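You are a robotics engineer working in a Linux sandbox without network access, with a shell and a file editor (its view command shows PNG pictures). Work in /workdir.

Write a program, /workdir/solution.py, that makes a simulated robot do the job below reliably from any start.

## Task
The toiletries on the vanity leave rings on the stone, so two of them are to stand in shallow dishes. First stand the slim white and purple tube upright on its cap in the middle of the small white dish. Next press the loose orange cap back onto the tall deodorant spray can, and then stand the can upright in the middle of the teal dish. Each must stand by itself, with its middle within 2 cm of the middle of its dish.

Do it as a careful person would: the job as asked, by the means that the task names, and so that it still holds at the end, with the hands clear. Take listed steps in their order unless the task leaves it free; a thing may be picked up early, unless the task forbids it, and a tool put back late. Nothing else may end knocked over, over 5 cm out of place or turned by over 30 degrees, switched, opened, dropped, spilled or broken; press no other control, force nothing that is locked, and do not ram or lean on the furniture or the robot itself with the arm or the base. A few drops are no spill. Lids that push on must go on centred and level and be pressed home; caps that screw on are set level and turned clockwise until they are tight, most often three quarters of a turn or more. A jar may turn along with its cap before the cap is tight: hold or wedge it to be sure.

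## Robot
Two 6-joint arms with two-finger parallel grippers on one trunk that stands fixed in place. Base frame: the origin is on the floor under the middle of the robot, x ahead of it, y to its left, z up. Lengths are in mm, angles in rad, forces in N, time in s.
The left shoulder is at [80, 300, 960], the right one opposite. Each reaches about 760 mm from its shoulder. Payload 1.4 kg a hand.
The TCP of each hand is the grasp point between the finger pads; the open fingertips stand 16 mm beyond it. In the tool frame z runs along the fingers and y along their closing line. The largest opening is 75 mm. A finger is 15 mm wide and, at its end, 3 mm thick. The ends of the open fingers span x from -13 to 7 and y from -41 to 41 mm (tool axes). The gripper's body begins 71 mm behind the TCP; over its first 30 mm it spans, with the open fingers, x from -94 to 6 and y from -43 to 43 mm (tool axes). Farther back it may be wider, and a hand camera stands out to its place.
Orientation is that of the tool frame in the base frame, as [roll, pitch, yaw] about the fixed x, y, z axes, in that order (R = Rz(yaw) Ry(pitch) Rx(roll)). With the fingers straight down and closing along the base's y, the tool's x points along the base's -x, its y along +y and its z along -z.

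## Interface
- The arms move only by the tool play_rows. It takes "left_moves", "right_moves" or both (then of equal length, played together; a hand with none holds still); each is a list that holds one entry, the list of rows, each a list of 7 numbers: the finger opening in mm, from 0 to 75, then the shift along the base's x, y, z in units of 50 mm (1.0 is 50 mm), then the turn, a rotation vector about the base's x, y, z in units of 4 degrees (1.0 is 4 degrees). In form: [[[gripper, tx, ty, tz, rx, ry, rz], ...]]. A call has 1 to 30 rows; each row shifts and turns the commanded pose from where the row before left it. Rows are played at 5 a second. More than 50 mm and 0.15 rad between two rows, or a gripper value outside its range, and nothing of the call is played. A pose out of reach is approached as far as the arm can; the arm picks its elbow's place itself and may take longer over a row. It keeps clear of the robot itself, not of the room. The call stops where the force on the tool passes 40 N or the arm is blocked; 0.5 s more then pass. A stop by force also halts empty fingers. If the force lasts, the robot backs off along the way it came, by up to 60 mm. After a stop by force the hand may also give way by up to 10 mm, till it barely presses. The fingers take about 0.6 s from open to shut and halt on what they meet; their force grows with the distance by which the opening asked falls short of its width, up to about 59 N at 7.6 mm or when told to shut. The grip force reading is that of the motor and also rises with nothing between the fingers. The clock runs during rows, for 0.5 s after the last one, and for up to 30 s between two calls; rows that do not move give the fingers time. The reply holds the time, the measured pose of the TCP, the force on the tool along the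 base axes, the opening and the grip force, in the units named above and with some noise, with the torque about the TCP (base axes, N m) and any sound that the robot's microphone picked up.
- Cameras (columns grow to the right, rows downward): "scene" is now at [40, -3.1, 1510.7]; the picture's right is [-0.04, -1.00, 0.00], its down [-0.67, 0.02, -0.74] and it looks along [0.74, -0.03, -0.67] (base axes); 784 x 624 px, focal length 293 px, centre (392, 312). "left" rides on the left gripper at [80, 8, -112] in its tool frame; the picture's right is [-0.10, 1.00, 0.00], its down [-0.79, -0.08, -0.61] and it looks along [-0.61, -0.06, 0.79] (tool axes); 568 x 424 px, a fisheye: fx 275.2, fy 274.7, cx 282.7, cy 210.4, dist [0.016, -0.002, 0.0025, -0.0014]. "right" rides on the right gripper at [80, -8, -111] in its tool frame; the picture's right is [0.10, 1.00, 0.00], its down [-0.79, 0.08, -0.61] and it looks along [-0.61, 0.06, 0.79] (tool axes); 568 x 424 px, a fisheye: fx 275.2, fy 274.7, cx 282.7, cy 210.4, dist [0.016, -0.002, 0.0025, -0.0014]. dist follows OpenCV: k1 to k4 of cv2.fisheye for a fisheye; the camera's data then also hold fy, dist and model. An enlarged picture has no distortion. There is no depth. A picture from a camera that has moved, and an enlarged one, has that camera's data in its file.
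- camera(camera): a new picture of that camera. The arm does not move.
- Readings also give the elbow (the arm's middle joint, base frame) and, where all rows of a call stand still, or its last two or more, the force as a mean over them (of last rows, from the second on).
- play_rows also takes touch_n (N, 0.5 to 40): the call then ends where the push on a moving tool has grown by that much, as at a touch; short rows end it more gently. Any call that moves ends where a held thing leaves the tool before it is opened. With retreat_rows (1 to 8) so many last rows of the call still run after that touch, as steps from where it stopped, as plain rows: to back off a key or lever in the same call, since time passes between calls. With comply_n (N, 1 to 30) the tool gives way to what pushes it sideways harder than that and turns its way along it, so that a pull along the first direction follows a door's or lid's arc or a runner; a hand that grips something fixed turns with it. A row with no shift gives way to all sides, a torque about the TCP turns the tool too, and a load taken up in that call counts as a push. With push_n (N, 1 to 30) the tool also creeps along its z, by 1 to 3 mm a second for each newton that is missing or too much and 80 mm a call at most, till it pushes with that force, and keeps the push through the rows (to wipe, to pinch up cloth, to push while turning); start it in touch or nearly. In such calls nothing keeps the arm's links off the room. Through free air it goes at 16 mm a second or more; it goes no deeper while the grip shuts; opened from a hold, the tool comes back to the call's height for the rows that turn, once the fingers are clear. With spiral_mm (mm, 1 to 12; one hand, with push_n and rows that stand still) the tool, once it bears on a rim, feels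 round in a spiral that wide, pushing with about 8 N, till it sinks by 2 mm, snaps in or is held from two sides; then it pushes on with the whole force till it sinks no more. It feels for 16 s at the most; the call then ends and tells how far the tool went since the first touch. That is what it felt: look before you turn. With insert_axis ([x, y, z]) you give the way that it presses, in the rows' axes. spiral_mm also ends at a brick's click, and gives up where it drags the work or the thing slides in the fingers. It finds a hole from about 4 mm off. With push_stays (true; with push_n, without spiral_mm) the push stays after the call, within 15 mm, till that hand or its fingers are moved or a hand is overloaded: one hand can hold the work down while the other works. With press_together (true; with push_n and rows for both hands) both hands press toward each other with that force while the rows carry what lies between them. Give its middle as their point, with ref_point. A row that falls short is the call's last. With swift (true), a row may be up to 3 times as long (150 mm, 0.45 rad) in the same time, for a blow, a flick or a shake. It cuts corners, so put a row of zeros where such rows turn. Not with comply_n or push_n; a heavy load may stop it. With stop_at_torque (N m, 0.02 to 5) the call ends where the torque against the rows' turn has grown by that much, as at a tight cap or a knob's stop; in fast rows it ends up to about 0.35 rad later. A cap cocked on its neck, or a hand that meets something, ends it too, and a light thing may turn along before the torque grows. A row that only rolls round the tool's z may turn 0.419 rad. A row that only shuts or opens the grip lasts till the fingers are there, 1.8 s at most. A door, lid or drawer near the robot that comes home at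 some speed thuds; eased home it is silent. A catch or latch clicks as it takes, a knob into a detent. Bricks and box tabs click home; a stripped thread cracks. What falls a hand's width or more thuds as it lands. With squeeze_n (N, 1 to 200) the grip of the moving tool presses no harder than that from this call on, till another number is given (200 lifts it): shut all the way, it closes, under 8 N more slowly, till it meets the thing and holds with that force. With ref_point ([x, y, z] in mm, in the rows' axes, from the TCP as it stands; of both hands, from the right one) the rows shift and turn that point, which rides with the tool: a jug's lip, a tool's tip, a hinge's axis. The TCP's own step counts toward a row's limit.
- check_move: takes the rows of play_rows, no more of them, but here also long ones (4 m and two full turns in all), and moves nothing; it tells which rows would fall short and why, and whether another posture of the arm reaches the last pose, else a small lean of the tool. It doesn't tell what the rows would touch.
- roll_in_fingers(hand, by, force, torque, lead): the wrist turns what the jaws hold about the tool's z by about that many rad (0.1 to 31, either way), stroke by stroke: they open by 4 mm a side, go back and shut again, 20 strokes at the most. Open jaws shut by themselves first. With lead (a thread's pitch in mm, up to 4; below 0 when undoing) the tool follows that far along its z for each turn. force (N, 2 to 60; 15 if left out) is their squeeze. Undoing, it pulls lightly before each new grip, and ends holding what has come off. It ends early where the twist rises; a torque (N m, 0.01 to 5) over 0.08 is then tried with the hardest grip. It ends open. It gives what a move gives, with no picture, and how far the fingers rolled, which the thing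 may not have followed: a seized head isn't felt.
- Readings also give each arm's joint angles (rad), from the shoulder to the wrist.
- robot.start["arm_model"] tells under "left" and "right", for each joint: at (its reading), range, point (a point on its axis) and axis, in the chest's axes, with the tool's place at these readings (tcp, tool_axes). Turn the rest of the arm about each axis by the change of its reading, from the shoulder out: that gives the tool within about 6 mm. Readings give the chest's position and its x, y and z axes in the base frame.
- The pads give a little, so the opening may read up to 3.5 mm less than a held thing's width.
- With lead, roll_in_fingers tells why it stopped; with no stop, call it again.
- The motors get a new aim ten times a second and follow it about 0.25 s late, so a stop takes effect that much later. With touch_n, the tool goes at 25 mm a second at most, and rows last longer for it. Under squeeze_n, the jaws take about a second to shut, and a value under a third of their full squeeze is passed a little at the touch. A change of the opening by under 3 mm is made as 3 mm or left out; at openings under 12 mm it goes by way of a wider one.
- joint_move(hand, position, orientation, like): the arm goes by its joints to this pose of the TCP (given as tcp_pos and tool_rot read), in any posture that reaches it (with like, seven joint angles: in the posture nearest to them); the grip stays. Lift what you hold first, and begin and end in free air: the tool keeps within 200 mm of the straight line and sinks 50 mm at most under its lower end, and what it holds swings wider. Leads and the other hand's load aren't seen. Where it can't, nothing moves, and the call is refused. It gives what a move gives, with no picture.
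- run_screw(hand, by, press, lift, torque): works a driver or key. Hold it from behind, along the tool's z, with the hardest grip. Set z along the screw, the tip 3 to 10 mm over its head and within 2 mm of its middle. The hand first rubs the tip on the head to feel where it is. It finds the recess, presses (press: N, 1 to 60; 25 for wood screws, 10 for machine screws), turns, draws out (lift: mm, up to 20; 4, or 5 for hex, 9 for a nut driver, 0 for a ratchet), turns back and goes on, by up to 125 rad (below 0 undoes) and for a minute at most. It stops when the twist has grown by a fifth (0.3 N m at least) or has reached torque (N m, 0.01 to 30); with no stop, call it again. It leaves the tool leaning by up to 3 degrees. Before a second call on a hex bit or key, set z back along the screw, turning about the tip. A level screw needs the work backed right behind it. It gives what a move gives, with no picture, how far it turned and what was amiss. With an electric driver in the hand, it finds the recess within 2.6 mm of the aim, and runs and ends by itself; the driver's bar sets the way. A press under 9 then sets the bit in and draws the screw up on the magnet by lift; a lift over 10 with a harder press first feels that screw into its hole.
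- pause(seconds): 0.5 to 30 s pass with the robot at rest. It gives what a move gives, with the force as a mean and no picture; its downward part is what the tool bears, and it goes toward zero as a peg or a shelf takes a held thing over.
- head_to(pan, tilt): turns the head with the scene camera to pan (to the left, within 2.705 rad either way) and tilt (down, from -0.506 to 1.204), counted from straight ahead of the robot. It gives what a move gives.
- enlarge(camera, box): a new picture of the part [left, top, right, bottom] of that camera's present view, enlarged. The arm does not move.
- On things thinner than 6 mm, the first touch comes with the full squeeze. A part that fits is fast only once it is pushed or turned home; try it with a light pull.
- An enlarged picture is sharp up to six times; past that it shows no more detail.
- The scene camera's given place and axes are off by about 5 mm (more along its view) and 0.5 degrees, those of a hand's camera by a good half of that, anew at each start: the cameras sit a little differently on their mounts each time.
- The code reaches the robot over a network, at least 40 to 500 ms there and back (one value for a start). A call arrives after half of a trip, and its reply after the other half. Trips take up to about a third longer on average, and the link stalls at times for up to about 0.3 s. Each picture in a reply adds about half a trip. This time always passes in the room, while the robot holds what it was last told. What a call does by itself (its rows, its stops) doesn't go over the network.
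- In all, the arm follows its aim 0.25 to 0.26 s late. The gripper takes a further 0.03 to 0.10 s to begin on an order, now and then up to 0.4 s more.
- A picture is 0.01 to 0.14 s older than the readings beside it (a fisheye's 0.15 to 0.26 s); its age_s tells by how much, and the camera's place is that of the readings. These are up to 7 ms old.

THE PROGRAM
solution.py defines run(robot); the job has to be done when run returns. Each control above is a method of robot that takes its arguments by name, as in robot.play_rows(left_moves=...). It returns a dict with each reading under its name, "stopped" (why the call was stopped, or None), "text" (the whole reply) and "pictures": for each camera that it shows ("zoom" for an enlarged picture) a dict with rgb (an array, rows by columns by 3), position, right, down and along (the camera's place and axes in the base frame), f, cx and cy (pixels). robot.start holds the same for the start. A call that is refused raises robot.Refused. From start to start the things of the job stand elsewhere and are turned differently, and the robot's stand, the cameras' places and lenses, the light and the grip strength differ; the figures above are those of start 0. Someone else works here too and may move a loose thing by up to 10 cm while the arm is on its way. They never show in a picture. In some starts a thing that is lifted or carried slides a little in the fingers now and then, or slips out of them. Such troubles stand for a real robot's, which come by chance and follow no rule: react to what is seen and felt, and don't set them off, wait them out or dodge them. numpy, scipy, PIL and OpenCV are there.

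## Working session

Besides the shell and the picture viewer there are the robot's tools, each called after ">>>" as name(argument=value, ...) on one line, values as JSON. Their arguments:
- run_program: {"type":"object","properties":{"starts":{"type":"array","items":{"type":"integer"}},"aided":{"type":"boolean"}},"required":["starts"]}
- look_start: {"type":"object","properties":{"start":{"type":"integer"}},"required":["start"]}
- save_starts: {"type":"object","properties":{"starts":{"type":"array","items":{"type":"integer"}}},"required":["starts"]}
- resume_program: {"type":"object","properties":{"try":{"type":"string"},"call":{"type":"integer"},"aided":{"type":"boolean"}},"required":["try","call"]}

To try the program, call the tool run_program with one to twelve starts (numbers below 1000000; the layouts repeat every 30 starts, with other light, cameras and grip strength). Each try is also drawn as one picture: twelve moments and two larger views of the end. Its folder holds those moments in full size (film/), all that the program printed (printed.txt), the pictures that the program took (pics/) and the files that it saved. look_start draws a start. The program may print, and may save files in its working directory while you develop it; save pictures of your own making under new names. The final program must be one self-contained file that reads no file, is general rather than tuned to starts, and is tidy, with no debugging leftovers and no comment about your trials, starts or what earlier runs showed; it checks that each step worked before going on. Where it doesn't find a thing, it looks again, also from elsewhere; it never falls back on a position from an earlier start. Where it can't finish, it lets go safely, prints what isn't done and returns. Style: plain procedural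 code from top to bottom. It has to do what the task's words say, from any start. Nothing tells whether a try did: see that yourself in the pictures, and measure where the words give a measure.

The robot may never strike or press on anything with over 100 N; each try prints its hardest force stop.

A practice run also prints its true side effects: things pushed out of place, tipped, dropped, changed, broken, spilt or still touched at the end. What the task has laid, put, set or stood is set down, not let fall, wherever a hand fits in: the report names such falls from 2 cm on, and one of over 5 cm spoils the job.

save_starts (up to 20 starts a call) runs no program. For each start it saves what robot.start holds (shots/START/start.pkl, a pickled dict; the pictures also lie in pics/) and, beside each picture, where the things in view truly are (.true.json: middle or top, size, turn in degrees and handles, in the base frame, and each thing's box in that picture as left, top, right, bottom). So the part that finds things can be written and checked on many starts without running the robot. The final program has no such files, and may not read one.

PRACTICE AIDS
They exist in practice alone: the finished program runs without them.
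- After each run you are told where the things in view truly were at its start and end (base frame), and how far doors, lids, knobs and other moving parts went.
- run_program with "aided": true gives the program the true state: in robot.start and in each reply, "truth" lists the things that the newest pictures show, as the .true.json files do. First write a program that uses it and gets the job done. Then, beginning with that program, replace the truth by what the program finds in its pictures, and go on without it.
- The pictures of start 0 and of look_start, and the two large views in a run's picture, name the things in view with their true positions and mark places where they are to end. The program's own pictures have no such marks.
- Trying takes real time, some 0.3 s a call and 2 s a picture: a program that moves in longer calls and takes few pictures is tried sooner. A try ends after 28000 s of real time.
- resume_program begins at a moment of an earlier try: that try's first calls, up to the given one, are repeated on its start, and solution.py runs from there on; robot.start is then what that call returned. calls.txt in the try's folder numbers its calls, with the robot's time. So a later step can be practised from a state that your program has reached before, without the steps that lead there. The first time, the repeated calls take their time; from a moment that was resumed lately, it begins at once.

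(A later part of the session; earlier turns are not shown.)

View /workdir/pics/v.png

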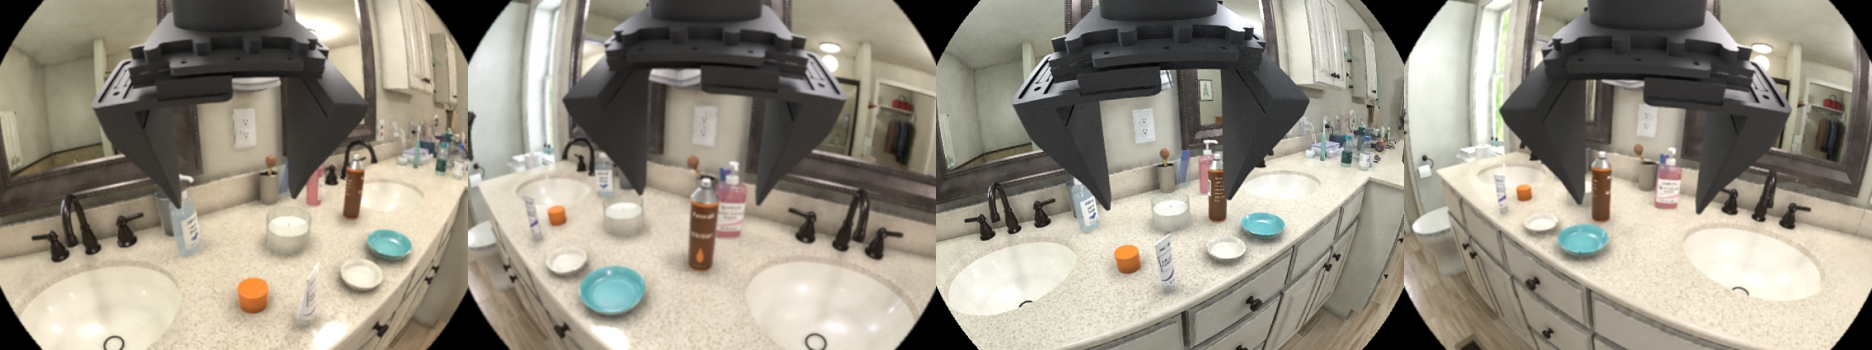

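```bash
cd /workdir/dev && ls -la && cat mk.sh && wc -l p[1-6]_*.py dbg.py
```

```text
total 324
drwxr-xr-x  2 agent agent  4096 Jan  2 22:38 .
drwxr-xr-x 10 agent agent  4096 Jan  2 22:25 ..
-rw-r--r--  1 agent agent   967 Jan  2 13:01 base.py
-rw-r--r--  1 agent agent  3551 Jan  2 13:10 cam.py
-rw-r--r--  1 agent agent  2835 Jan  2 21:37 dbg.py
-rw-r--r--  1 agent agent  2042 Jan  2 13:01 e1.py
-rw-r--r--  1 agent agent  1634 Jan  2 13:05 e2.py
-rw-r--r--  1 agent agent  2119 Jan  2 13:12 e3.py
-rw-r--r--  1 agent agent  4010 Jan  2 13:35 e4.py
-rw-r--r--  1 agent agent  2735 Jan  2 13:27 e5.py
-rw-r--r--  1 agent agent  2992 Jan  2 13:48 e6.py
-rw-r--r--  1 agent agent  2279 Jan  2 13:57 e7.py
-rw-r--r--  1 agent agent   641 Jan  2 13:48 ecommon.py
-rw-r--r--  1 agent agent   739 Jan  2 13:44 k1.py
-rw-r--r--  1 agent agent   385 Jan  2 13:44 k2.py
-rw-r--r--  1 agent agent  1670 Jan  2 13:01 kin.py
-rw-r--r--  1 agent agent   690 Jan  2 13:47 lay.py
-rw-r--r--  1 agent agent  2527 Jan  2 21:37 lib.py
-rw-r--r--  1 agent agent   518 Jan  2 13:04 mk.py
-rwxr-xr-x  1 agent agent    55 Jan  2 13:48 mk.sh
-rw-r--r--  1 agent agent  6525 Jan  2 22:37 p1_geom.py
-rw-r--r--  1 agent agent 10902 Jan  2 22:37 p2_vision.py
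-rw-r--r--  1 agent agent  4366 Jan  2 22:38 p3_motion.py
-rw-r--r--  1 agent agent  6807 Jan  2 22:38 p4_look.py
-rw-r--r--  1 agent agent  8654 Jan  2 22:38 p5_plan.py
-rw-r--r--  1 agent agent 14203 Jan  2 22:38 p6_task.py
-rw-r--r--  1 agent agent   678 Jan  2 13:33 show.py
-rwxr-xr-x  1 agent agent   471 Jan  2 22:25 sm.sh
-rw-r--r--  1 agent agent   306 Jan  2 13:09 t1.py
-rw-r--r--  1 agent agent   698 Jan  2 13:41 t10.py
-rw-r--r--  1 agent agent   682 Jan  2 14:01 t11.py
-rw-r--r--  1 agent agent  1017 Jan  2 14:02 t12.py
-rw-r--r--  1 agent agent  1163 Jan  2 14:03 t13.py
-rw-r--r--  1 agent agent  1040 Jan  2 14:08 t14.py
-rw-r--r--  1 agent agent   911 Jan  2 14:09 t15.py
-rw-r--r--  1 agent agent  1018 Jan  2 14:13 t16.py
-rw-r--r--  1 agent agent   582 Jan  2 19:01 t17.py
-rw-r--r--  1 agent agent   900 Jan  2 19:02 t18.py
-rw-r--r--  1 agent agent   442 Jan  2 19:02 t19.py
-rw-r--r--  1 agent agent   795 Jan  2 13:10 t2.py
-rw-r--r--  1 agent agent  1332 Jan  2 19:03 t20.py
-rw-r--r--  1 agent agent   729 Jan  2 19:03 t21.py
-rw-r--r--  1 agent agent   777 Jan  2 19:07 t22.py
-rw-r--r--  1 agent agent  1716 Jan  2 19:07 t23.py
-rw-r--r--  1 agent agent   817 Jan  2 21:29 t24.py
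-rw-r--r--  1 agent agent   717 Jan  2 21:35 t25.py
-rw-r--r--  1 agent agent  1034 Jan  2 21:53 t26.py
-rw-r--r--  1 agent agent  1381 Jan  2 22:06 t27.py
-rw-r--r--  1 agent agent  1382 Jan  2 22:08 t28.py
-rw-r--r--  1 agent agent  1320 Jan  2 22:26 t29.py
-rw-r--r--  1 agent agent   325 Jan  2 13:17 t3.py
-rw-r--r--  1 agent agent  1440 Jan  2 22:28 t30.py
-rw-r--r--  1 agent agent  1872 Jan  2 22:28 t31.py
-rw-r--r--  1 agent agent   620 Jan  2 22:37 t32.py
-rw-r--r--  1 agent agent  2057 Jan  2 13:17 t4.py
-rw-r--r--  1 agent agent  1084 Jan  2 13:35 t5.py
-rw-r--r--  1 agent agent   573 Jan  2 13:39 t6.py
-rw-r--r--  1 agent agent   729 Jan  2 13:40 t7.py
-rw-r--r--  1 agent agent   306 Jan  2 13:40 t8.py
-rw-r--r--  1 agent agent  1213 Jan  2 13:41 t9.py
-rw-r--r--  1 agent agent   376 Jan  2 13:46 v1.py
-rw-r--r--  1 agent agent   881 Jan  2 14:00 v2.py
-rw-r--r--  1 agent agent   513 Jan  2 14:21 v3.py
-rw-r--r--  1 agent agent   846 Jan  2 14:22 v4.py
-rw-r--r--  1 agent agent   639 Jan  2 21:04 v5.py
-rw-r--r--  1 agent agent   489 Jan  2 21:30 v6.py
-rw-r--r--  1 agent agent   636 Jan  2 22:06 v7.py
-rw-r--r--  1 agent agent   736 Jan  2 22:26 v8.py
-rw-r--r--  1 agent agent   578 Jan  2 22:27 v9.py
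-rw-r--r--  1 agent agent    98 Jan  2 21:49 x1.py
-rw-r--r--  1 agent agent   328 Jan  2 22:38 x2.py
#!/bin/bash
cd /workdir/dev; cat "$@" > ../solution.py
  149 p1_geom.py
  194 p2_vision.py
   94 p3_motion.py
  134 p4_look.py
  154 p5_plan.py
  312 p6_task.py
   41 dbg.py
 1078 total
```

```bash
cd /workdir/dev && cat p1_geom.py p2_vision.py
```

```text
import cv2
import numpy as np
from scipy.spatial.transform import Rotation

UP = np.array([0.0, 0.0, 1.0])
LEVEL = np.eye(3)[:2]
COUNTER = 895.0


def turn(vector):
    """Rotation matrix of a rotation vector."""
    return Rotation.from_rotvec(vector).as_matrix()


def turn_between(start, end):
    """Rotation vector (base axes) that takes one orientation to another."""
    return Rotation.from_matrix(end @ start.T).as_rotvec()


def unit(vectors):
    return vectors / (np.linalg.norm(vectors, axis=-1, keepdims=True) + 1e-12)


def grid(*axes):
    return np.stack(np.meshgrid(*axes, indexing="ij"), -1).reshape(-1, len(axes))


def tool_axes(pitch, yaw):
    """Tool frame with level jaws, the fingers pitched down and yawed (degrees)."""
    pitch, yaw = np.radians([pitch, yaw])
    along = np.array([np.cos(pitch) * np.cos(yaw), np.cos(pitch) * np.sin(yaw), -np.sin(pitch)])
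    across = np.array([-np.sin(yaw), np.cos(yaw), 0.0])
    return np.column_stack([np.cross(across, along), across, along])


def rings(sections):
    """Points on a stack of ellipses, each given as (half width, half depth, height)."""
    angle = np.linspace(0, 2 * np.pi, 48, endpoint=False)
    return np.concatenate([np.column_stack([a * np.cos(angle), b * np.sin(angle), 0 * angle + z])
                           for a, b, z in sections])


def lathe(*profile):
    return rings([(r, r, z) for r, z in profile])


TUBE_SECTIONS = np.array([(11.5, 11.5, 0), (12.7, 12.7, 1.5), (13.3, 13.3, 21), (15.6, 10.8, 50),
                          (17.8, 6.4, 80), (19.3, 1.6, 103), (19.5, 1.0, 110)])
# The part of each thing whose outline is looked for, and the room that the whole of it takes.
SHAPES = {
    "teal dish": lathe((40, 6), (49, 14), (55, 25.5), (54.5, 27)),
    "white dish": lathe((42.6, 20), (42.2, 21.3)),
    "candle": lathe((45.5, 51)),
    "can": lathe((24.9, 4.3), (24.9, 148.7)),
    "shoulder": lathe((25.1, 143.2), (25, 148.6), (24.7, 149.8), (10.9, 168.3)),
    "cap": lathe((24, 0), (24, 37.7), (22.7, 39)),
    "capped can": lathe((24.9, 4.3), (24, 188.2), (22.7, 189.5)),
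    "tube": rings(TUBE_SECTIONS),
}
BODIES = {**SHAPES, "candle": lathe((50, 0), (50, 75)), "can": lathe((25, 0), (25, 50), (25, 100), (25, 150), (20, 182)),
          "capped can": lathe((25, 0), (25, 50), (25, 100), (25, 150), (25, 190))}
FLOORS = {"white dish": 7.0, "teal dish": 7.0}
CAP_SEAT = 150.5


# ---------------------------------------------------------------- cameras

def make_view(picture):
    """A picture with its camera's pose as a place and a matrix of axes."""
    u, _, v = np.linalg.svd(np.column_stack([picture["right"], picture["down"], picture["along"]]))
    return dict(picture, place=np.array(picture["position"], float), axes=u @ v)


def to_pixels(view, rays):
    """Pixels of directions given in the camera's own axes."""
    if "dist" in view:
        radius = np.hypot(rays[..., 0], rays[..., 1]) + 1e-9
        angle = np.arctan2(radius, rays[..., 2])
        scale = angle * np.polyval([*view["dist"][::-1], 1], np.minimum(angle, 1.3) ** 2) / radius
    else:
        scale = 1 / np.maximum(rays[..., 2], 1e-3)
    return np.stack([view["cx"] + view["f"] * scale * rays[..., 0],
                     view["cy"] + view.get("fy", view["f"]) * scale * rays[..., 1]], -1)


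def project(view, points):
    return to_pixels(view, (points - view["place"]) @ view["axes"])


def in_picture(view, pixels):
    height, width = view["rgb"].shape[:2]
    inside = ((pixels > 3) & (pixels < [width - 4, height - 4])).all(-1)
    if "dist" in view:
        inside &= np.linalg.norm(pixels - [view["cx"], view["cy"]], axis=-1) < 1.05 * view["f"]
    return inside


def sample(image, pixels):
    """Image values at an array of sub-pixel places."""
    flat = pixels.reshape(-1, 2).astype(np.float32)
    padded = np.pad(flat, ((0, -len(flat) % 1024), (0, 0))).reshape(-1, 1024, 2)
    values = cv2.remap(image, padded, None, cv2.INTER_LINEAR, borderMode=cv2.BORDER_REPLICATE)
    return values.reshape(-1, *image.shape[2:])[:len(flat)].reshape(pixels.shape[:-1] + image.shape[2:])


def straight_edges(view):
    """End directions (camera axes) of the straight edges in a picture."""
    grey = cv2.cvtColor(view["rgb"], cv2.COLOR_RGB2GRAY)
    found = []
    for pan in (-0.5, 0.5):
        facing, focal, centre = turn([0, pan, 0]), max(300.0, view["f"]), np.array([200, 290])
        columns, rows = np.meshgrid(np.arange(-200, 200), np.arange(-290, 290))
        flat = sample(grey, to_pixels(view, np.stack([columns, rows, 0 * rows + focal], -1) @ facing.T))
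        lines = cv2.createLineSegmentDetector().detect(flat)[0]
        if lines is not None:
            ends = np.insert(lines.reshape(-1, 2, 2) - centre, 2, focal, axis=2) @ facing.T
            found.append(unit(ends[in_picture(view, to_pixels(view, ends)).all(1)]))
    return np.concatenate(found) if found else np.zeros((0, 2, 3))


def straighten(view, doubt):
    """Turn the camera's axes, doubtful by some degrees, till the room's edges run true; returns the doubt left."""
    ends, given = straight_edges(view), view["axes"]
    if "dist" in view:
        right, down = np.moveaxis(to_pixels(view, ends.mean(1)) - [view["cx"], view["cy"]], 1, 0) / view["f"]
        on_gripper = (down > -0.2) & (np.abs(right) < np.minimum(0.75, 0.52 + down))
        ends = ends[~on_gripper]
    normals = np.cross(ends[:, 0], ends[:, 1])
    lengths = np.linalg.norm(normals, axis=1)
    normals, lengths = unit(normals[lengths > 0.05]), lengths[lengths > 0.05]
    if len(normals) < 8:
        return doubt
    steps = np.radians(1.2) * np.arange(-int(1.8 * doubt - 0.5), int(1.8 * doubt - 0.5) + 1)
    trials = turn(grid(steps, steps, steps)) @ given
    misses = np.abs(trials @ normals.T).min(1)
    axes = trials[(np.exp(-0.5 * (misses / 0.02) ** 2) @ np.minimum(lengths, 0.3)).argmax()]
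    prior = np.eye(3) / np.radians(doubt) ** 2
    for spread in (0.02, 0.012, 0.008, 0.006, 0.006, 0.006):
        seen = normals @ axes.T
        nearest = np.eye(3)[np.abs(seen).argmin(1)]
        miss, slope = (seen * nearest).sum(1), np.cross(seen, nearest)
        sigma = spread * np.maximum(1, 0.15 / lengths)
        weighted = slope.T * np.exp(-0.5 * (miss / sigma / 1.5) ** 2) / (1.5 * sigma) ** 2
        information = weighted @ slope + prior
        axes = turn(-np.linalg.solve(information, weighted @ miss + prior @ turn_between(given, axes))) @ axes
    view["axes"] = axes
    return np.degrees(np.linalg.eigvalsh(information)[0] ** -0.5)


# ---------------------------------------------------------------- finding things

def colours(view):
    """The picture in units of the stone's colour, so that light and colour cast drop out."""
    if "colours" not in view:
        rgb = view["rgb"].astype(np.float32) + 4
        pixels = project(view, grid(np.arange(400, 800, 15), np.arange(-400, 400, 15), [COUNTER]))
        stone = sample(rgb, pixels[in_picture(view, pixels)]) if in_picture(view, pixels).sum() > 100 else rgb[::8, ::8]
        stone = stone.reshape(-1, 3)
        stone = stone[stone[:, 1] >= np.percentile(stone[:, 1], 50)]
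        view["colours"] = rgb / np.median(stone, 0).astype(np.float32)
    return view["colours"]


def ramp(value, low, high):
    return np.clip((value - low) / (high - low), 0, 1)


def likeness(view, name):
    """How much each pixel looks like the surface of a thing, from 0 to 1."""
    if name not in view:
        red, green, blue = np.moveaxis(np.log(cv2.GaussianBlur(colours(view), (0, 0), 0.8)), 2, 0)
        not_pink = ramp(green - blue, -0.05, 0.1)
        orange = ramp(red - blue, 0.4, 0.8) * not_pink
        if name == "cap":
            view[name] = orange if "dist" in view else orange * ramp(red, -0.85, -0.6)
        elif name in ("can", "capped can"):
            brown = cv2.dilate(ramp(red - blue, 0.25, 0.45) * not_pink, np.ones((11, 11))) * ramp(green, -0.35, -0.75)
            view[name] = cv2.morphologyEx(np.maximum(orange, brown), cv2.MORPH_CLOSE, np.ones((7, 7)))
        elif name == "teal dish":
            view[name] = ramp(np.minimum(green, blue) - red, 0.12, 0.35)
        elif name == "tube":
            view[name] = ramp(blue - (red + green) / 2, -0.02, 0.2) * ramp(green - red, 0.2, 0.1)
        else:
            view[name] = 6 * np.maximum(np.minimum(red, blue), -0.6)
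    return view[name]


def outline(view, name, foot, axes, count=120):
    """Points along a thing's outline in a view, in its own axes, and their outward directions."""
    eye, shape = (view["place"] - foot) @ axes, SHAPES[name]
    ahead = unit(shape.mean(0) - eye)
    across = unit(np.cross(ahead, [0.01, 0.02, 1]))
    plane = np.column_stack([across, np.cross(ahead, across)])
    if name == "can":
        radius, half = shape[0, 0], np.arccos(min(0.9, shape[0, 0] / np.hypot(*eye[:2])))
        arc = np.arctan2(eye[1], eye[0]) + np.linspace(-half, half, 20)
        loop = np.concatenate([np.column_stack([radius * np.cos(a), radius * np.sin(a), 0 * a + z])
                               for a, z in ((arc, shape[0, 2]), (arc[::-1], shape[-1, 2]))])
    else:
        flat = (shape - eye) @ plane / ((shape - eye) @ ahead)[:, None]
        loop = shape[cv2.convexHull((1000 * flat).astype(np.float32), returnPoints=False)[:, 0]]
    loop = np.vstack([loop, loop[:1]])
    flat = (loop - eye) @ plane / ((loop - eye) @ ahead)[:, None]
    sides = np.diff(flat, axis=0)
    run_up = np.concatenate([[0], np.cumsum(np.linalg.norm(sides, axis=1))])
    stations = (np.arange(count) + 0.5) * run_up[-1] / count
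    points = np.column_stack([np.interp(stations, run_up, loop[:, k]) for k in range(3)])
    sides = unit(sides[np.searchsorted(run_up, stations) - 1])
    sense = np.sign((flat[:-1, 0] * flat[1:, 1] - flat[:-1, 1] * flat[1:, 0]).sum())
    return points, sense * np.column_stack([sides[:, 1], -sides[:, 0]]) @ plane.T


def tube_skin():
    """Points all over the tube, their normals, and how blue and how dark its print is there."""
    degrees, z = grid(np.arange(6, 360, 12), np.arange(2, 109, 3)).T
    wide, deep = (np.interp(z, TUBE_SECTIONS[:, 2], TUBE_SECTIONS[:, k]) for k in (0, 1))
    cos, sin = np.cos(np.radians(degrees)), np.sin(np.radians(degrees))

    def patch(first, last, low, high):
        return ramp(np.minimum(degrees - first, last - degrees), -8, 8) * ramp(np.minimum(z - low, high - z), -2, 2)

    along_band = (degrees - 215) / 145
    band = (along_band > 0) * ramp(np.abs(z - 36 - 17.5 * along_band) - 5.5 * along_band, 2, -1)
    barcode = patch(56, 124, 27, 45.5)
    tint = 0.25 + 0.1 * (z > 21) + 0.27 * (patch(0, 180, 21, 115) - barcode) + 0.65 * band
    ink = (band + 0.7 * barcode + 0.3 * patch(-9, 369, 19.5, 22) + 0.25 * patch(32, 135, 53, 97) + 0.5 * patch(32, 140, 101, 107)
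           + 0.55 * patch(220, 318, 66, 78) + 0.35 * patch(222, 312, 95, 99.5) + 0.3 * patch(240, 300, 26, 31))
    return np.column_stack([wide * cos, deep * sin, z]), unit(np.column_stack([deep * cos, wide * sin, 0 * z])), tint, ink


def darkness(view, scale):
    """How much darker each pixel is than its surroundings, for print seen at `scale` pixels a mm."""
    size = int(6 * scale) * 2 + 1
    if size not in view:
        light = np.log(colours(view)[..., 1])
        view[size] = cv2.GaussianBlur(np.minimum(cv2.morphologyEx(light, cv2.MORPH_BLACKHAT, np.ones((size, size))), 1.0),
                                      (0, 0), 1.2 * scale)
    return view[size]


def correlation(seen, expected, weights):
    weights = weights / np.maximum(weights.sum(1, keepdims=True), 0.6 * len(expected))
    seen, expected = (values - (weights * values).sum(1, keepdims=True) / weights.sum(1, keepdims=True)
                      for values in (seen, expected))
    return (weights * seen * expected).sum(1) / np.sqrt(
        ((weights * seen ** 2).sum(1) + 0.003) * ((weights * expected ** 2).sum(1) + 0.003))


def match_tube(view, feet, axes):
    """Correlation of the picture with the tube's print and its plain surroundings."""
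    middle = feet.mean(0)
    skin, normals, tint, ink = tube_skin()
    facing = normals @ unit((view["place"] - middle) @ axes * [1, 1, 0]) > 0.35
    points, outward = outline(view, "tube", middle, axes, 90)
    points = np.vstack([skin[facing], points + 2 * outward, points + 4.5 * outward])
    pixels = project(view, feet[:, None] + points @ axes.T)
    weights = in_picture(view, pixels) * ramp(sample(colours(view)[..., 2], pixels), 0.15, 0.35) + 1e-6
    scale = view["f"] / np.linalg.norm(view["place"] - middle - 55 * axes[:, 2])
    blueness = sample(likeness(view, "tube"), pixels)
    if "dist" in view:
        blueness[:, -180:] = np.minimum(blueness[:, -180:], 0.3)
    return (0.6 * correlation(blueness, np.append(tint[facing], [0.09] * 180), weights)
            + 0.4 * correlation(sample(darkness(view, min(scale, 4)), pixels[:, :-180]), ink[facing], weights[:, :-180]))


def match(view, name, feet, axes):
    """How well the thing would explain the picture with its foot at each of some places, up to 1."""
    if name == "tube":
        return match_tube(view, feet, axes)
    points, outward = outline(view, name, feet.mean(0), axes, 48)
    ways = np.array([-0.8, -2.5, -5.0, 1.2, 2.5, 5.0])[:, None, None]
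    pixels = project(view, feet[:, None, None] + (points + ways * outward) @ axes.T)
    seen, values = in_picture(view, pixels[:, -1]), sample(likeness(view, name), pixels)
    steps = np.clip(values[:, :3] - values[:, 3:], -1, 1).mean(1)
    return (steps * seen).sum(1) / np.maximum(seen.sum(1), 19)


def edge_offsets(view, pixels, normals, reach):
    """Distance along each normal to the best colour step within reach, and the step's height."""
    steps = np.arange(-reach - 1.5, reach + 1.6, 0.5)
    tangents = normals[:, ::-1] * [1, -1]
    strips = (pixels[:, None, None] + steps[None, :, None, None] * normals[:, None, None]
              + np.arange(-2, 3)[None, None, :, None] * tangents[:, None, None])
    profile = sample(colours(view), strips).mean(2)
    profile = profile + 2 * (profile - profile.mean(2, keepdims=True))
    change = np.linalg.norm(profile[:, 4:] + profile[:, 3:-1] - profile[:, 1:-3] - profile[:, :-4], axis=2) / 2
    steps = steps[3:-3]
    peaks = (change[:, 1:-1] >= change[:, :-2]) & (change[:, 1:-1] > change[:, 2:])
    best = (np.sqrt(change[:, 1:-1]) * peaks * np.exp(-0.7 * (steps / reach) ** 2)).argmax(1)
    before, at, after = (change[np.arange(len(best)), best + k] for k in range(3))
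    offsets = steps[best] + 0.25 * np.clip((before - after) / (before - 2 * at + after - 1e-9), -1, 1)
    return offsets, at * peaks.any(1)


def refine(view, name, foot, axes, shifts, sides_below=np.inf):
    """Fit a thing's outline to the edges close by, moving it along some shifts; gives the share on edges and its foot.

    Its sides count only below a height, since the fingers may hide the rest."""
    moved = np.zeros(len(shifts))
    for doubt in (3, 3, 2, 1.4, 1, 0.7, 0.7):
        points, outward = outline(view, name, foot, axes)
        shown = (points[:, 2] < sides_below) | (np.abs(outward[:, 2]) > 0.7)
        points, outward = foot + points[shown] @ axes.T, outward[shown] @ axes.T
        pixels = project(view, points)
        normals = unit(project(view, points + outward) - pixels)
        reach = max(2.0, round(2 * doubt * view["f"] / np.linalg.norm(points.mean(0) - view["place"])) / 2)
        offsets, height = edge_offsets(view, pixels, normals, reach)
        slopes = np.array([((project(view, points + 0.1 * way) - pixels) * normals).sum(1) / 0.1 for way in shifts])
        weights = in_picture(view, pixels) * ramp(height, 0.02, 0.15) / (1 + (offsets / (0.3 * reach)) ** 2) ** 2
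        weighted = slopes * weights
        step = np.linalg.solve(weighted @ slopes.T + np.eye(len(shifts)) / 9, weighted @ offsets - moved / 9)
        foot, moved = foot + step @ shifts, moved + step
    return weights.mean(), foot


def climb(view, name, foot, axes, shifts, spins=()):
    """Improve a match in ever finer steps along some shifts (mm) and spins (rad) of the thing."""
    middle = SHAPES[name].mean(0)
    for step in (3.0, 2.0, 2.0, 1.0, 1.0, 1.0, 0.5, 0.5, 0.25):
        moves, trials = grid(*[[0, -step, step]] * len(shifts)) @ shifts, []
        for spin in [0 * UP] + [sense * step * spin for spin in spins for sense in (-1, 1)]:
            turned = turn(spin) @ axes
            feet = foot + moves + (axes - turned) @ middle
            scores = match(view, name, feet, turned)
            trials.append((scores.max(), feet[scores.argmax()], turned))
        score, foot, axes = max(trials, key=lambda trial: trial[0])
    return score, foot, axes


def scan(view, name, poses):
    """Search the whole counter for a thing in any of some poses (height of the foot, axes)."""
    found = []
    for corner in grid(np.arange(330, 800, 96), np.arange(-432, 430, 96)):
        for height, axes in poses:
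            feet = grid(corner[0] + np.arange(0, 96, 4), corner[1] + np.arange(0, 96, 4), [COUNTER + height])
            middles = project(view, feet + axes @ SHAPES[name].mean(0))
            feet = feet[sample(likeness(view, name), middles) > 0.25] if name == "tube" else feet
            if len(feet):
                scores = match(view, name, feet, axes)
                found.append((scores.max(), feet[scores.argmax()], axes))
    return sorted(found, key=lambda trial: -trial[0])
```

```bash
cd /workdir/dev && cat p3_motion.py p4_look.py
```

```text
# ---------------------------------------------------------------- arms

STIFFNESS = np.array([80.0, 80.0, 80.0, 80.0, 10.0, 10.0, 10.0])


def arm_pose(hand, angles):
    """The tool's place and axes at some joint angles, and the Jacobian of both."""
    model, axes, origin, points, spindles = hand["model"], np.eye(3), hand["chest"], [], []
    for point, spindle, swing in zip(np.array(model["point"]), np.array(model["axis"]), angles - model["at"]):
        points.append(axes @ point + origin)
        spindles.append(axes @ spindle)
        axes = axes @ cv2.Rodrigues(spindle * swing)[0]
        origin = points[-1] - axes @ point
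    place = axes @ model["tcp"] + origin
    return place, axes @ np.array(model["tool_axes"]).T, np.hstack([np.cross(spindles, place - points), spindles]).T


def joint_angles(hand, place, axes):
    """Joint angles that bring the tool to a pose, or as near as they can."""
    angles, (low, high) = np.array(hand["model"]["at"]), np.array(hand["model"]["range"]).T
    weights = np.repeat([1.0, 200.0], 3)
    for _ in range(25):
        now, now_axes, slopes = arm_pose(hand, angles)
        miss, slopes = weights * np.concatenate([place - now, turn_between(now_axes, axes)]), weights[:, None] * slopes
        if np.abs(miss).max() < 0.1:
            break
        step = np.linalg.solve(slopes.T @ slopes + 100 * np.eye(7), slopes.T @ miss)
        angles = np.clip(angles + step * min(1, 0.5 / np.abs(step).max()), low, high)
    return angles


def read_pose(world, side):
    """The tool's pose as the motors report it."""
    reply = world["reply"]
    return np.array(reply[side + "_tcp_pos"]), Rotation.from_euler("xyz", reply[side + "_tool_rot"]).as_matrix()


def true_pose(world, side):
    """The tool's pose, corrected by what its camera last saw."""
    place, axes = read_pose(world, side)
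    return place + world[side]["shift"], axes @ world[side]["twist"]


def play(world, side, aims, step=20.0, rest=2, **options):
    """Lead the commanded pose through some aims; returns why it was cut short, if it was."""
    hand, rows, aims = world[side], [], [world[side]["aim"], *aims]
    for (start, start_axes), (end, end_axes) in zip(aims, aims[1:]):
        shift, spin = end - start, turn_between(start_axes, end_axes)
        count = int(max(1, np.ceil(np.linalg.norm(shift) / step), np.ceil(np.linalg.norm(spin) * 300 / step)))
        rows += [[hand["opening"], *(shift / count / 50), *(np.degrees(spin) / count / 4)]] * count
    rows += [[hand["opening"], 0, 0, 0, 0, 0, 0]] * rest
    for first in range(0, len(rows), 30):
        moves = [[[float(value) for value in row] for row in rows[first:first + 30]]]
        reply = world["reply"] = world["robot"].play_rows(**{side + "_moves": moves}, **options)
        world["snapped"] |= "heard: snap" in reply["text"]
        if reply["stopped"] or "out of reach" in reply["text"]:
            hand["aim"] = read_pose(world, side)
            if reply["stopped"] and world["load"]:
                world["load"]["jolted"] = True
            return reply["stopped"] or "out of reach"
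    hand["aim"] = aims[-1]
    return None


def move(world, side, poses, step=20.0):
    """Move the tool through true poses, aiming as much higher as the arm now sags."""
    hand = world[side]
    sag = np.clip(hand["aim"][0][2] - read_pose(world, side)[0][2], 0, 25) * UP
    return play(world, side, [(place + sag - hand["shift"], axes @ hand["twist"].T) for place, axes in poses], step)


def nudge(world, side, shift, step=20.0, rest=2):
    place, axes = world[side]["aim"]
    return play(world, side, [(place + shift, axes)], step, rest)


def settle(world, side, place, axes, within=1.5, tries=4):
    """Adjust the command till the soft joints have really brought the tool to a pose."""
    hand = world[side]
    for _ in range(tries):
        now, now_axes = true_pose(world, side)
        shift, spin = place - now, turn_between(now_axes, axes)
        if np.linalg.norm(shift) < within and np.linalg.norm(spin) < 0.012 * within:
            break
        if play(world, side, [(hand["aim"][0] + 0.9 * shift, turn(0.7 * spin) @ hand["aim"][1])], 10.0):
            break


def set_opening(world, side, opening, **options):
    world[side]["opening"] = opening
    play(world, side, [], rest=5, **options)
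    return world["reply"][side + "_finger_gap"]


# ---------------------------------------------------------------- looking

GOOD_MATCH = {"teal dish": 0.4, "candle": 0.6, "white dish": 0.4, "cap": 0.4, "capped can": 0.4, "can": 0.38, "tube": 0.5}


def middle_of(name, foot, axes):
    return foot + axes @ SHAPES[name].mean(0)


def free_shifts(view, middle):
    """Steps across and along the line of sight to a point."""
    ray = unit(middle - view["place"])
    across = unit(np.cross(ray, UP))
    return np.array([across, np.cross(ray, across), 2.5 * ray])


def fit(view, name, foot, axes, shifts=None, spins=()):
    """Bring a thing's pose onto its picture, moving it along some shifts or else freely."""
    if shifts is None:
        shifts = free_shifts(view, middle_of(name, foot, axes))
    if name == "tube":
        return climb(view, name, foot, axes, shifts, [0.04 * axes[:, 2], *spins])
    score, foot, axes = climb(view, name, foot, axes, shifts, spins)
    return score, refine(view, name, foot, axes, shifts)[1], axes


def counter_view(world):
    """The counter enlarged from the head, with the camera's axes set right by the room's edges."""
    whole = make_view(world["robot"].camera(camera="scene")["pictures"]["scene"])
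    given = whole["axes"]
    straighten(whole, 0.7)
    corners = np.clip(project(whole, grid([370, 850], [-400, 400], [COUNTER])), 0, np.array(whole["rgb"].shape[1::-1]) - 1)
    box = [int(value) for value in (*corners.min(0), *corners.max(0))]
    view = make_view(world["robot"].enlarge(camera="scene", box=box)["pictures"]["zoom"])
    view["axes"] = whole["axes"] @ given.T @ view["axes"]
    return view


def hand_view(world, side):
    """A picture from a hand, with the hand's orientation set right by the room's edges."""
    hand = world[side]
    view = make_view(world["robot"].camera(camera=side)["pictures"][side])
    place, axes = read_pose(world, side)
    mount, mount_axes = (view["place"] - place) @ axes, axes.T @ view["axes"]
    view["axes"] = axes @ hand["twist"] @ mount_axes
    hand["doubt"] = np.hypot(straighten(view, hand["doubt"]), 0.6)
    hand["twist"] = axes.T @ view["axes"] @ mount_axes.T
    view["place"] = place + hand["shift"] + axes @ hand["twist"] @ mount
    return view


def locate(world, view, name, height=0.0):
    """A thing's best match anywhere on the counter or in a dish, or at some height above these."""
    things = world["things"]
    turns = np.radians(np.arange(0, 360, 24)) if name == "tube" else [0]
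    found = [fit(view, name, foot, axes, LEVEL)
             for _, foot, axes in scan(view, name, [(height, turn(UP * angle)) for angle in turns])[:5]]
    if name == "white dish" and "candle" in things:
        to_candle = unit(middle_of("candle", *things["candle"]) - view["place"])
        found = [trial for trial in found if np.linalg.norm(np.cross(middle_of(name, *trial[1:]) - view["place"], to_candle)) > 35]
    if name in FLOORS and name in world["earlier"]:
        score, foot, axes = fit(view, name, *world["earlier"][name], LEVEL)
        found.append((score + 0.15 * (np.linalg.norm(foot - world["earlier"][name][0]) < 5), foot, axes))
    score, foot, axes = max(found, key=lambda trial: trial[0], default=(0, None, None))
    for dish, floor in FLOORS.items():
        if score and name in GRIPS and dish in things and np.linalg.norm((foot - things[dish][0])[:2]) < 40:
            ray = foot - view["place"]
            score, foot, axes = fit(view, name, foot + ray * floor / ray[2], axes, LEVEL)
    return score, foot, axes


def find_in(world, view, names):
    """Note where a view shows some things; returns the names of those that it does not show."""
    missing = []
    for name in names:
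        if name == "can" and "capped can" in world["things"]:
            continue
        score, foot, axes = locate(world, view, name)
        if name == "cap":
            raised = locate(world, view, name, CAP_SEAT)
            if raised[0] > max(score, GOOD_MATCH[name]):
                name, score, foot, axes = "capped can", raised[0], raised[1] - CAP_SEAT * UP, raised[2]
                world["things"].pop("can", None)
        dbg_found(world, name, score, foot, axes)
        if score > GOOD_MATCH[name]:
            world["things"][name] = foot, axes
        else:
            missing.append(name)
    return missing


def sight(world, side, target, doubt):
    """Correct a hand's place, doubtful by some mm, by the things its camera shows, above all by the target.

    Returns the view, or None if the target is not where it should be."""
    view, hand = hand_view(world, side), world[side]
    things = {name: pose for name, pose in world["things"].items()
              if name == target or in_picture(view, project(view, middle_of(name, *pose)))}
    error = np.zeros(3)
    for width, step in ((doubt, 4.0), (3.0, 1.5)):
        errors = error + grid(*[np.arange(-width, width + 0.1, step)] * 3)
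        total = -0.2 * np.linalg.norm(errors, axis=1) / (doubt + 10)
        for name, (foot, axes) in things.items():
            total += (2 if name == target else 1) * np.maximum(match(view, name, foot + errors, axes), 0)
        error = errors[total.argmax()]
    information, pull, errors, log = np.eye(3) / (0.6 * doubt) ** 2, np.zeros(3), {}, []
    for name, (foot, axes) in things.items():
        score, seen, _ = fit(view, name, foot + error, axes)
        log.append((name, score, seen - foot))
        if score > GOOD_MATCH[name]:
            ray, errors[name] = middle_of(name, seen, axes) - view["place"], seen - foot
            distance, along = np.linalg.norm(ray), np.outer(unit(ray), unit(ray))
            weight = (np.eye(3) - along) / (0.7 if name == target else 3 + 0.01 * distance) ** 2
            weight += along / (distance * (0.015 if name == target and name in ("cap", "can") else 0.06)) ** 2
            information, pull = information + weight, pull + weight @ errors[name]
    error = np.linalg.solve(information, pull)
    dbg_sight(world, side, target, error, log)
    if target and (target not in errors or np.linalg.norm(errors[target] - error) > 22):
        return None
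    hand["shift"], view["place"] = hand["shift"] - error, view["place"] - error
    return view




def sight_shoulder(world, side, view):
    """Correct a hand's place finely by the can's shoulder, whose edges show better than its glossy sides."""
    foot, axes = world["things"]["can"]
    shifts = free_shifts(view, middle_of("shoulder", foot, axes))
    share, seen = max((refine(view, "shoulder", foot + steps * shifts[2], axes, shifts) for steps in range(3, -9, -2)),
                      key=lambda trial: trial[0])
    dbg('shoulder', share, seen - foot)
    if share > 0.45:
        world[side]["shift"], view["place"] = world[side]["shift"] + foot - seen, view["place"] + foot - seen
```

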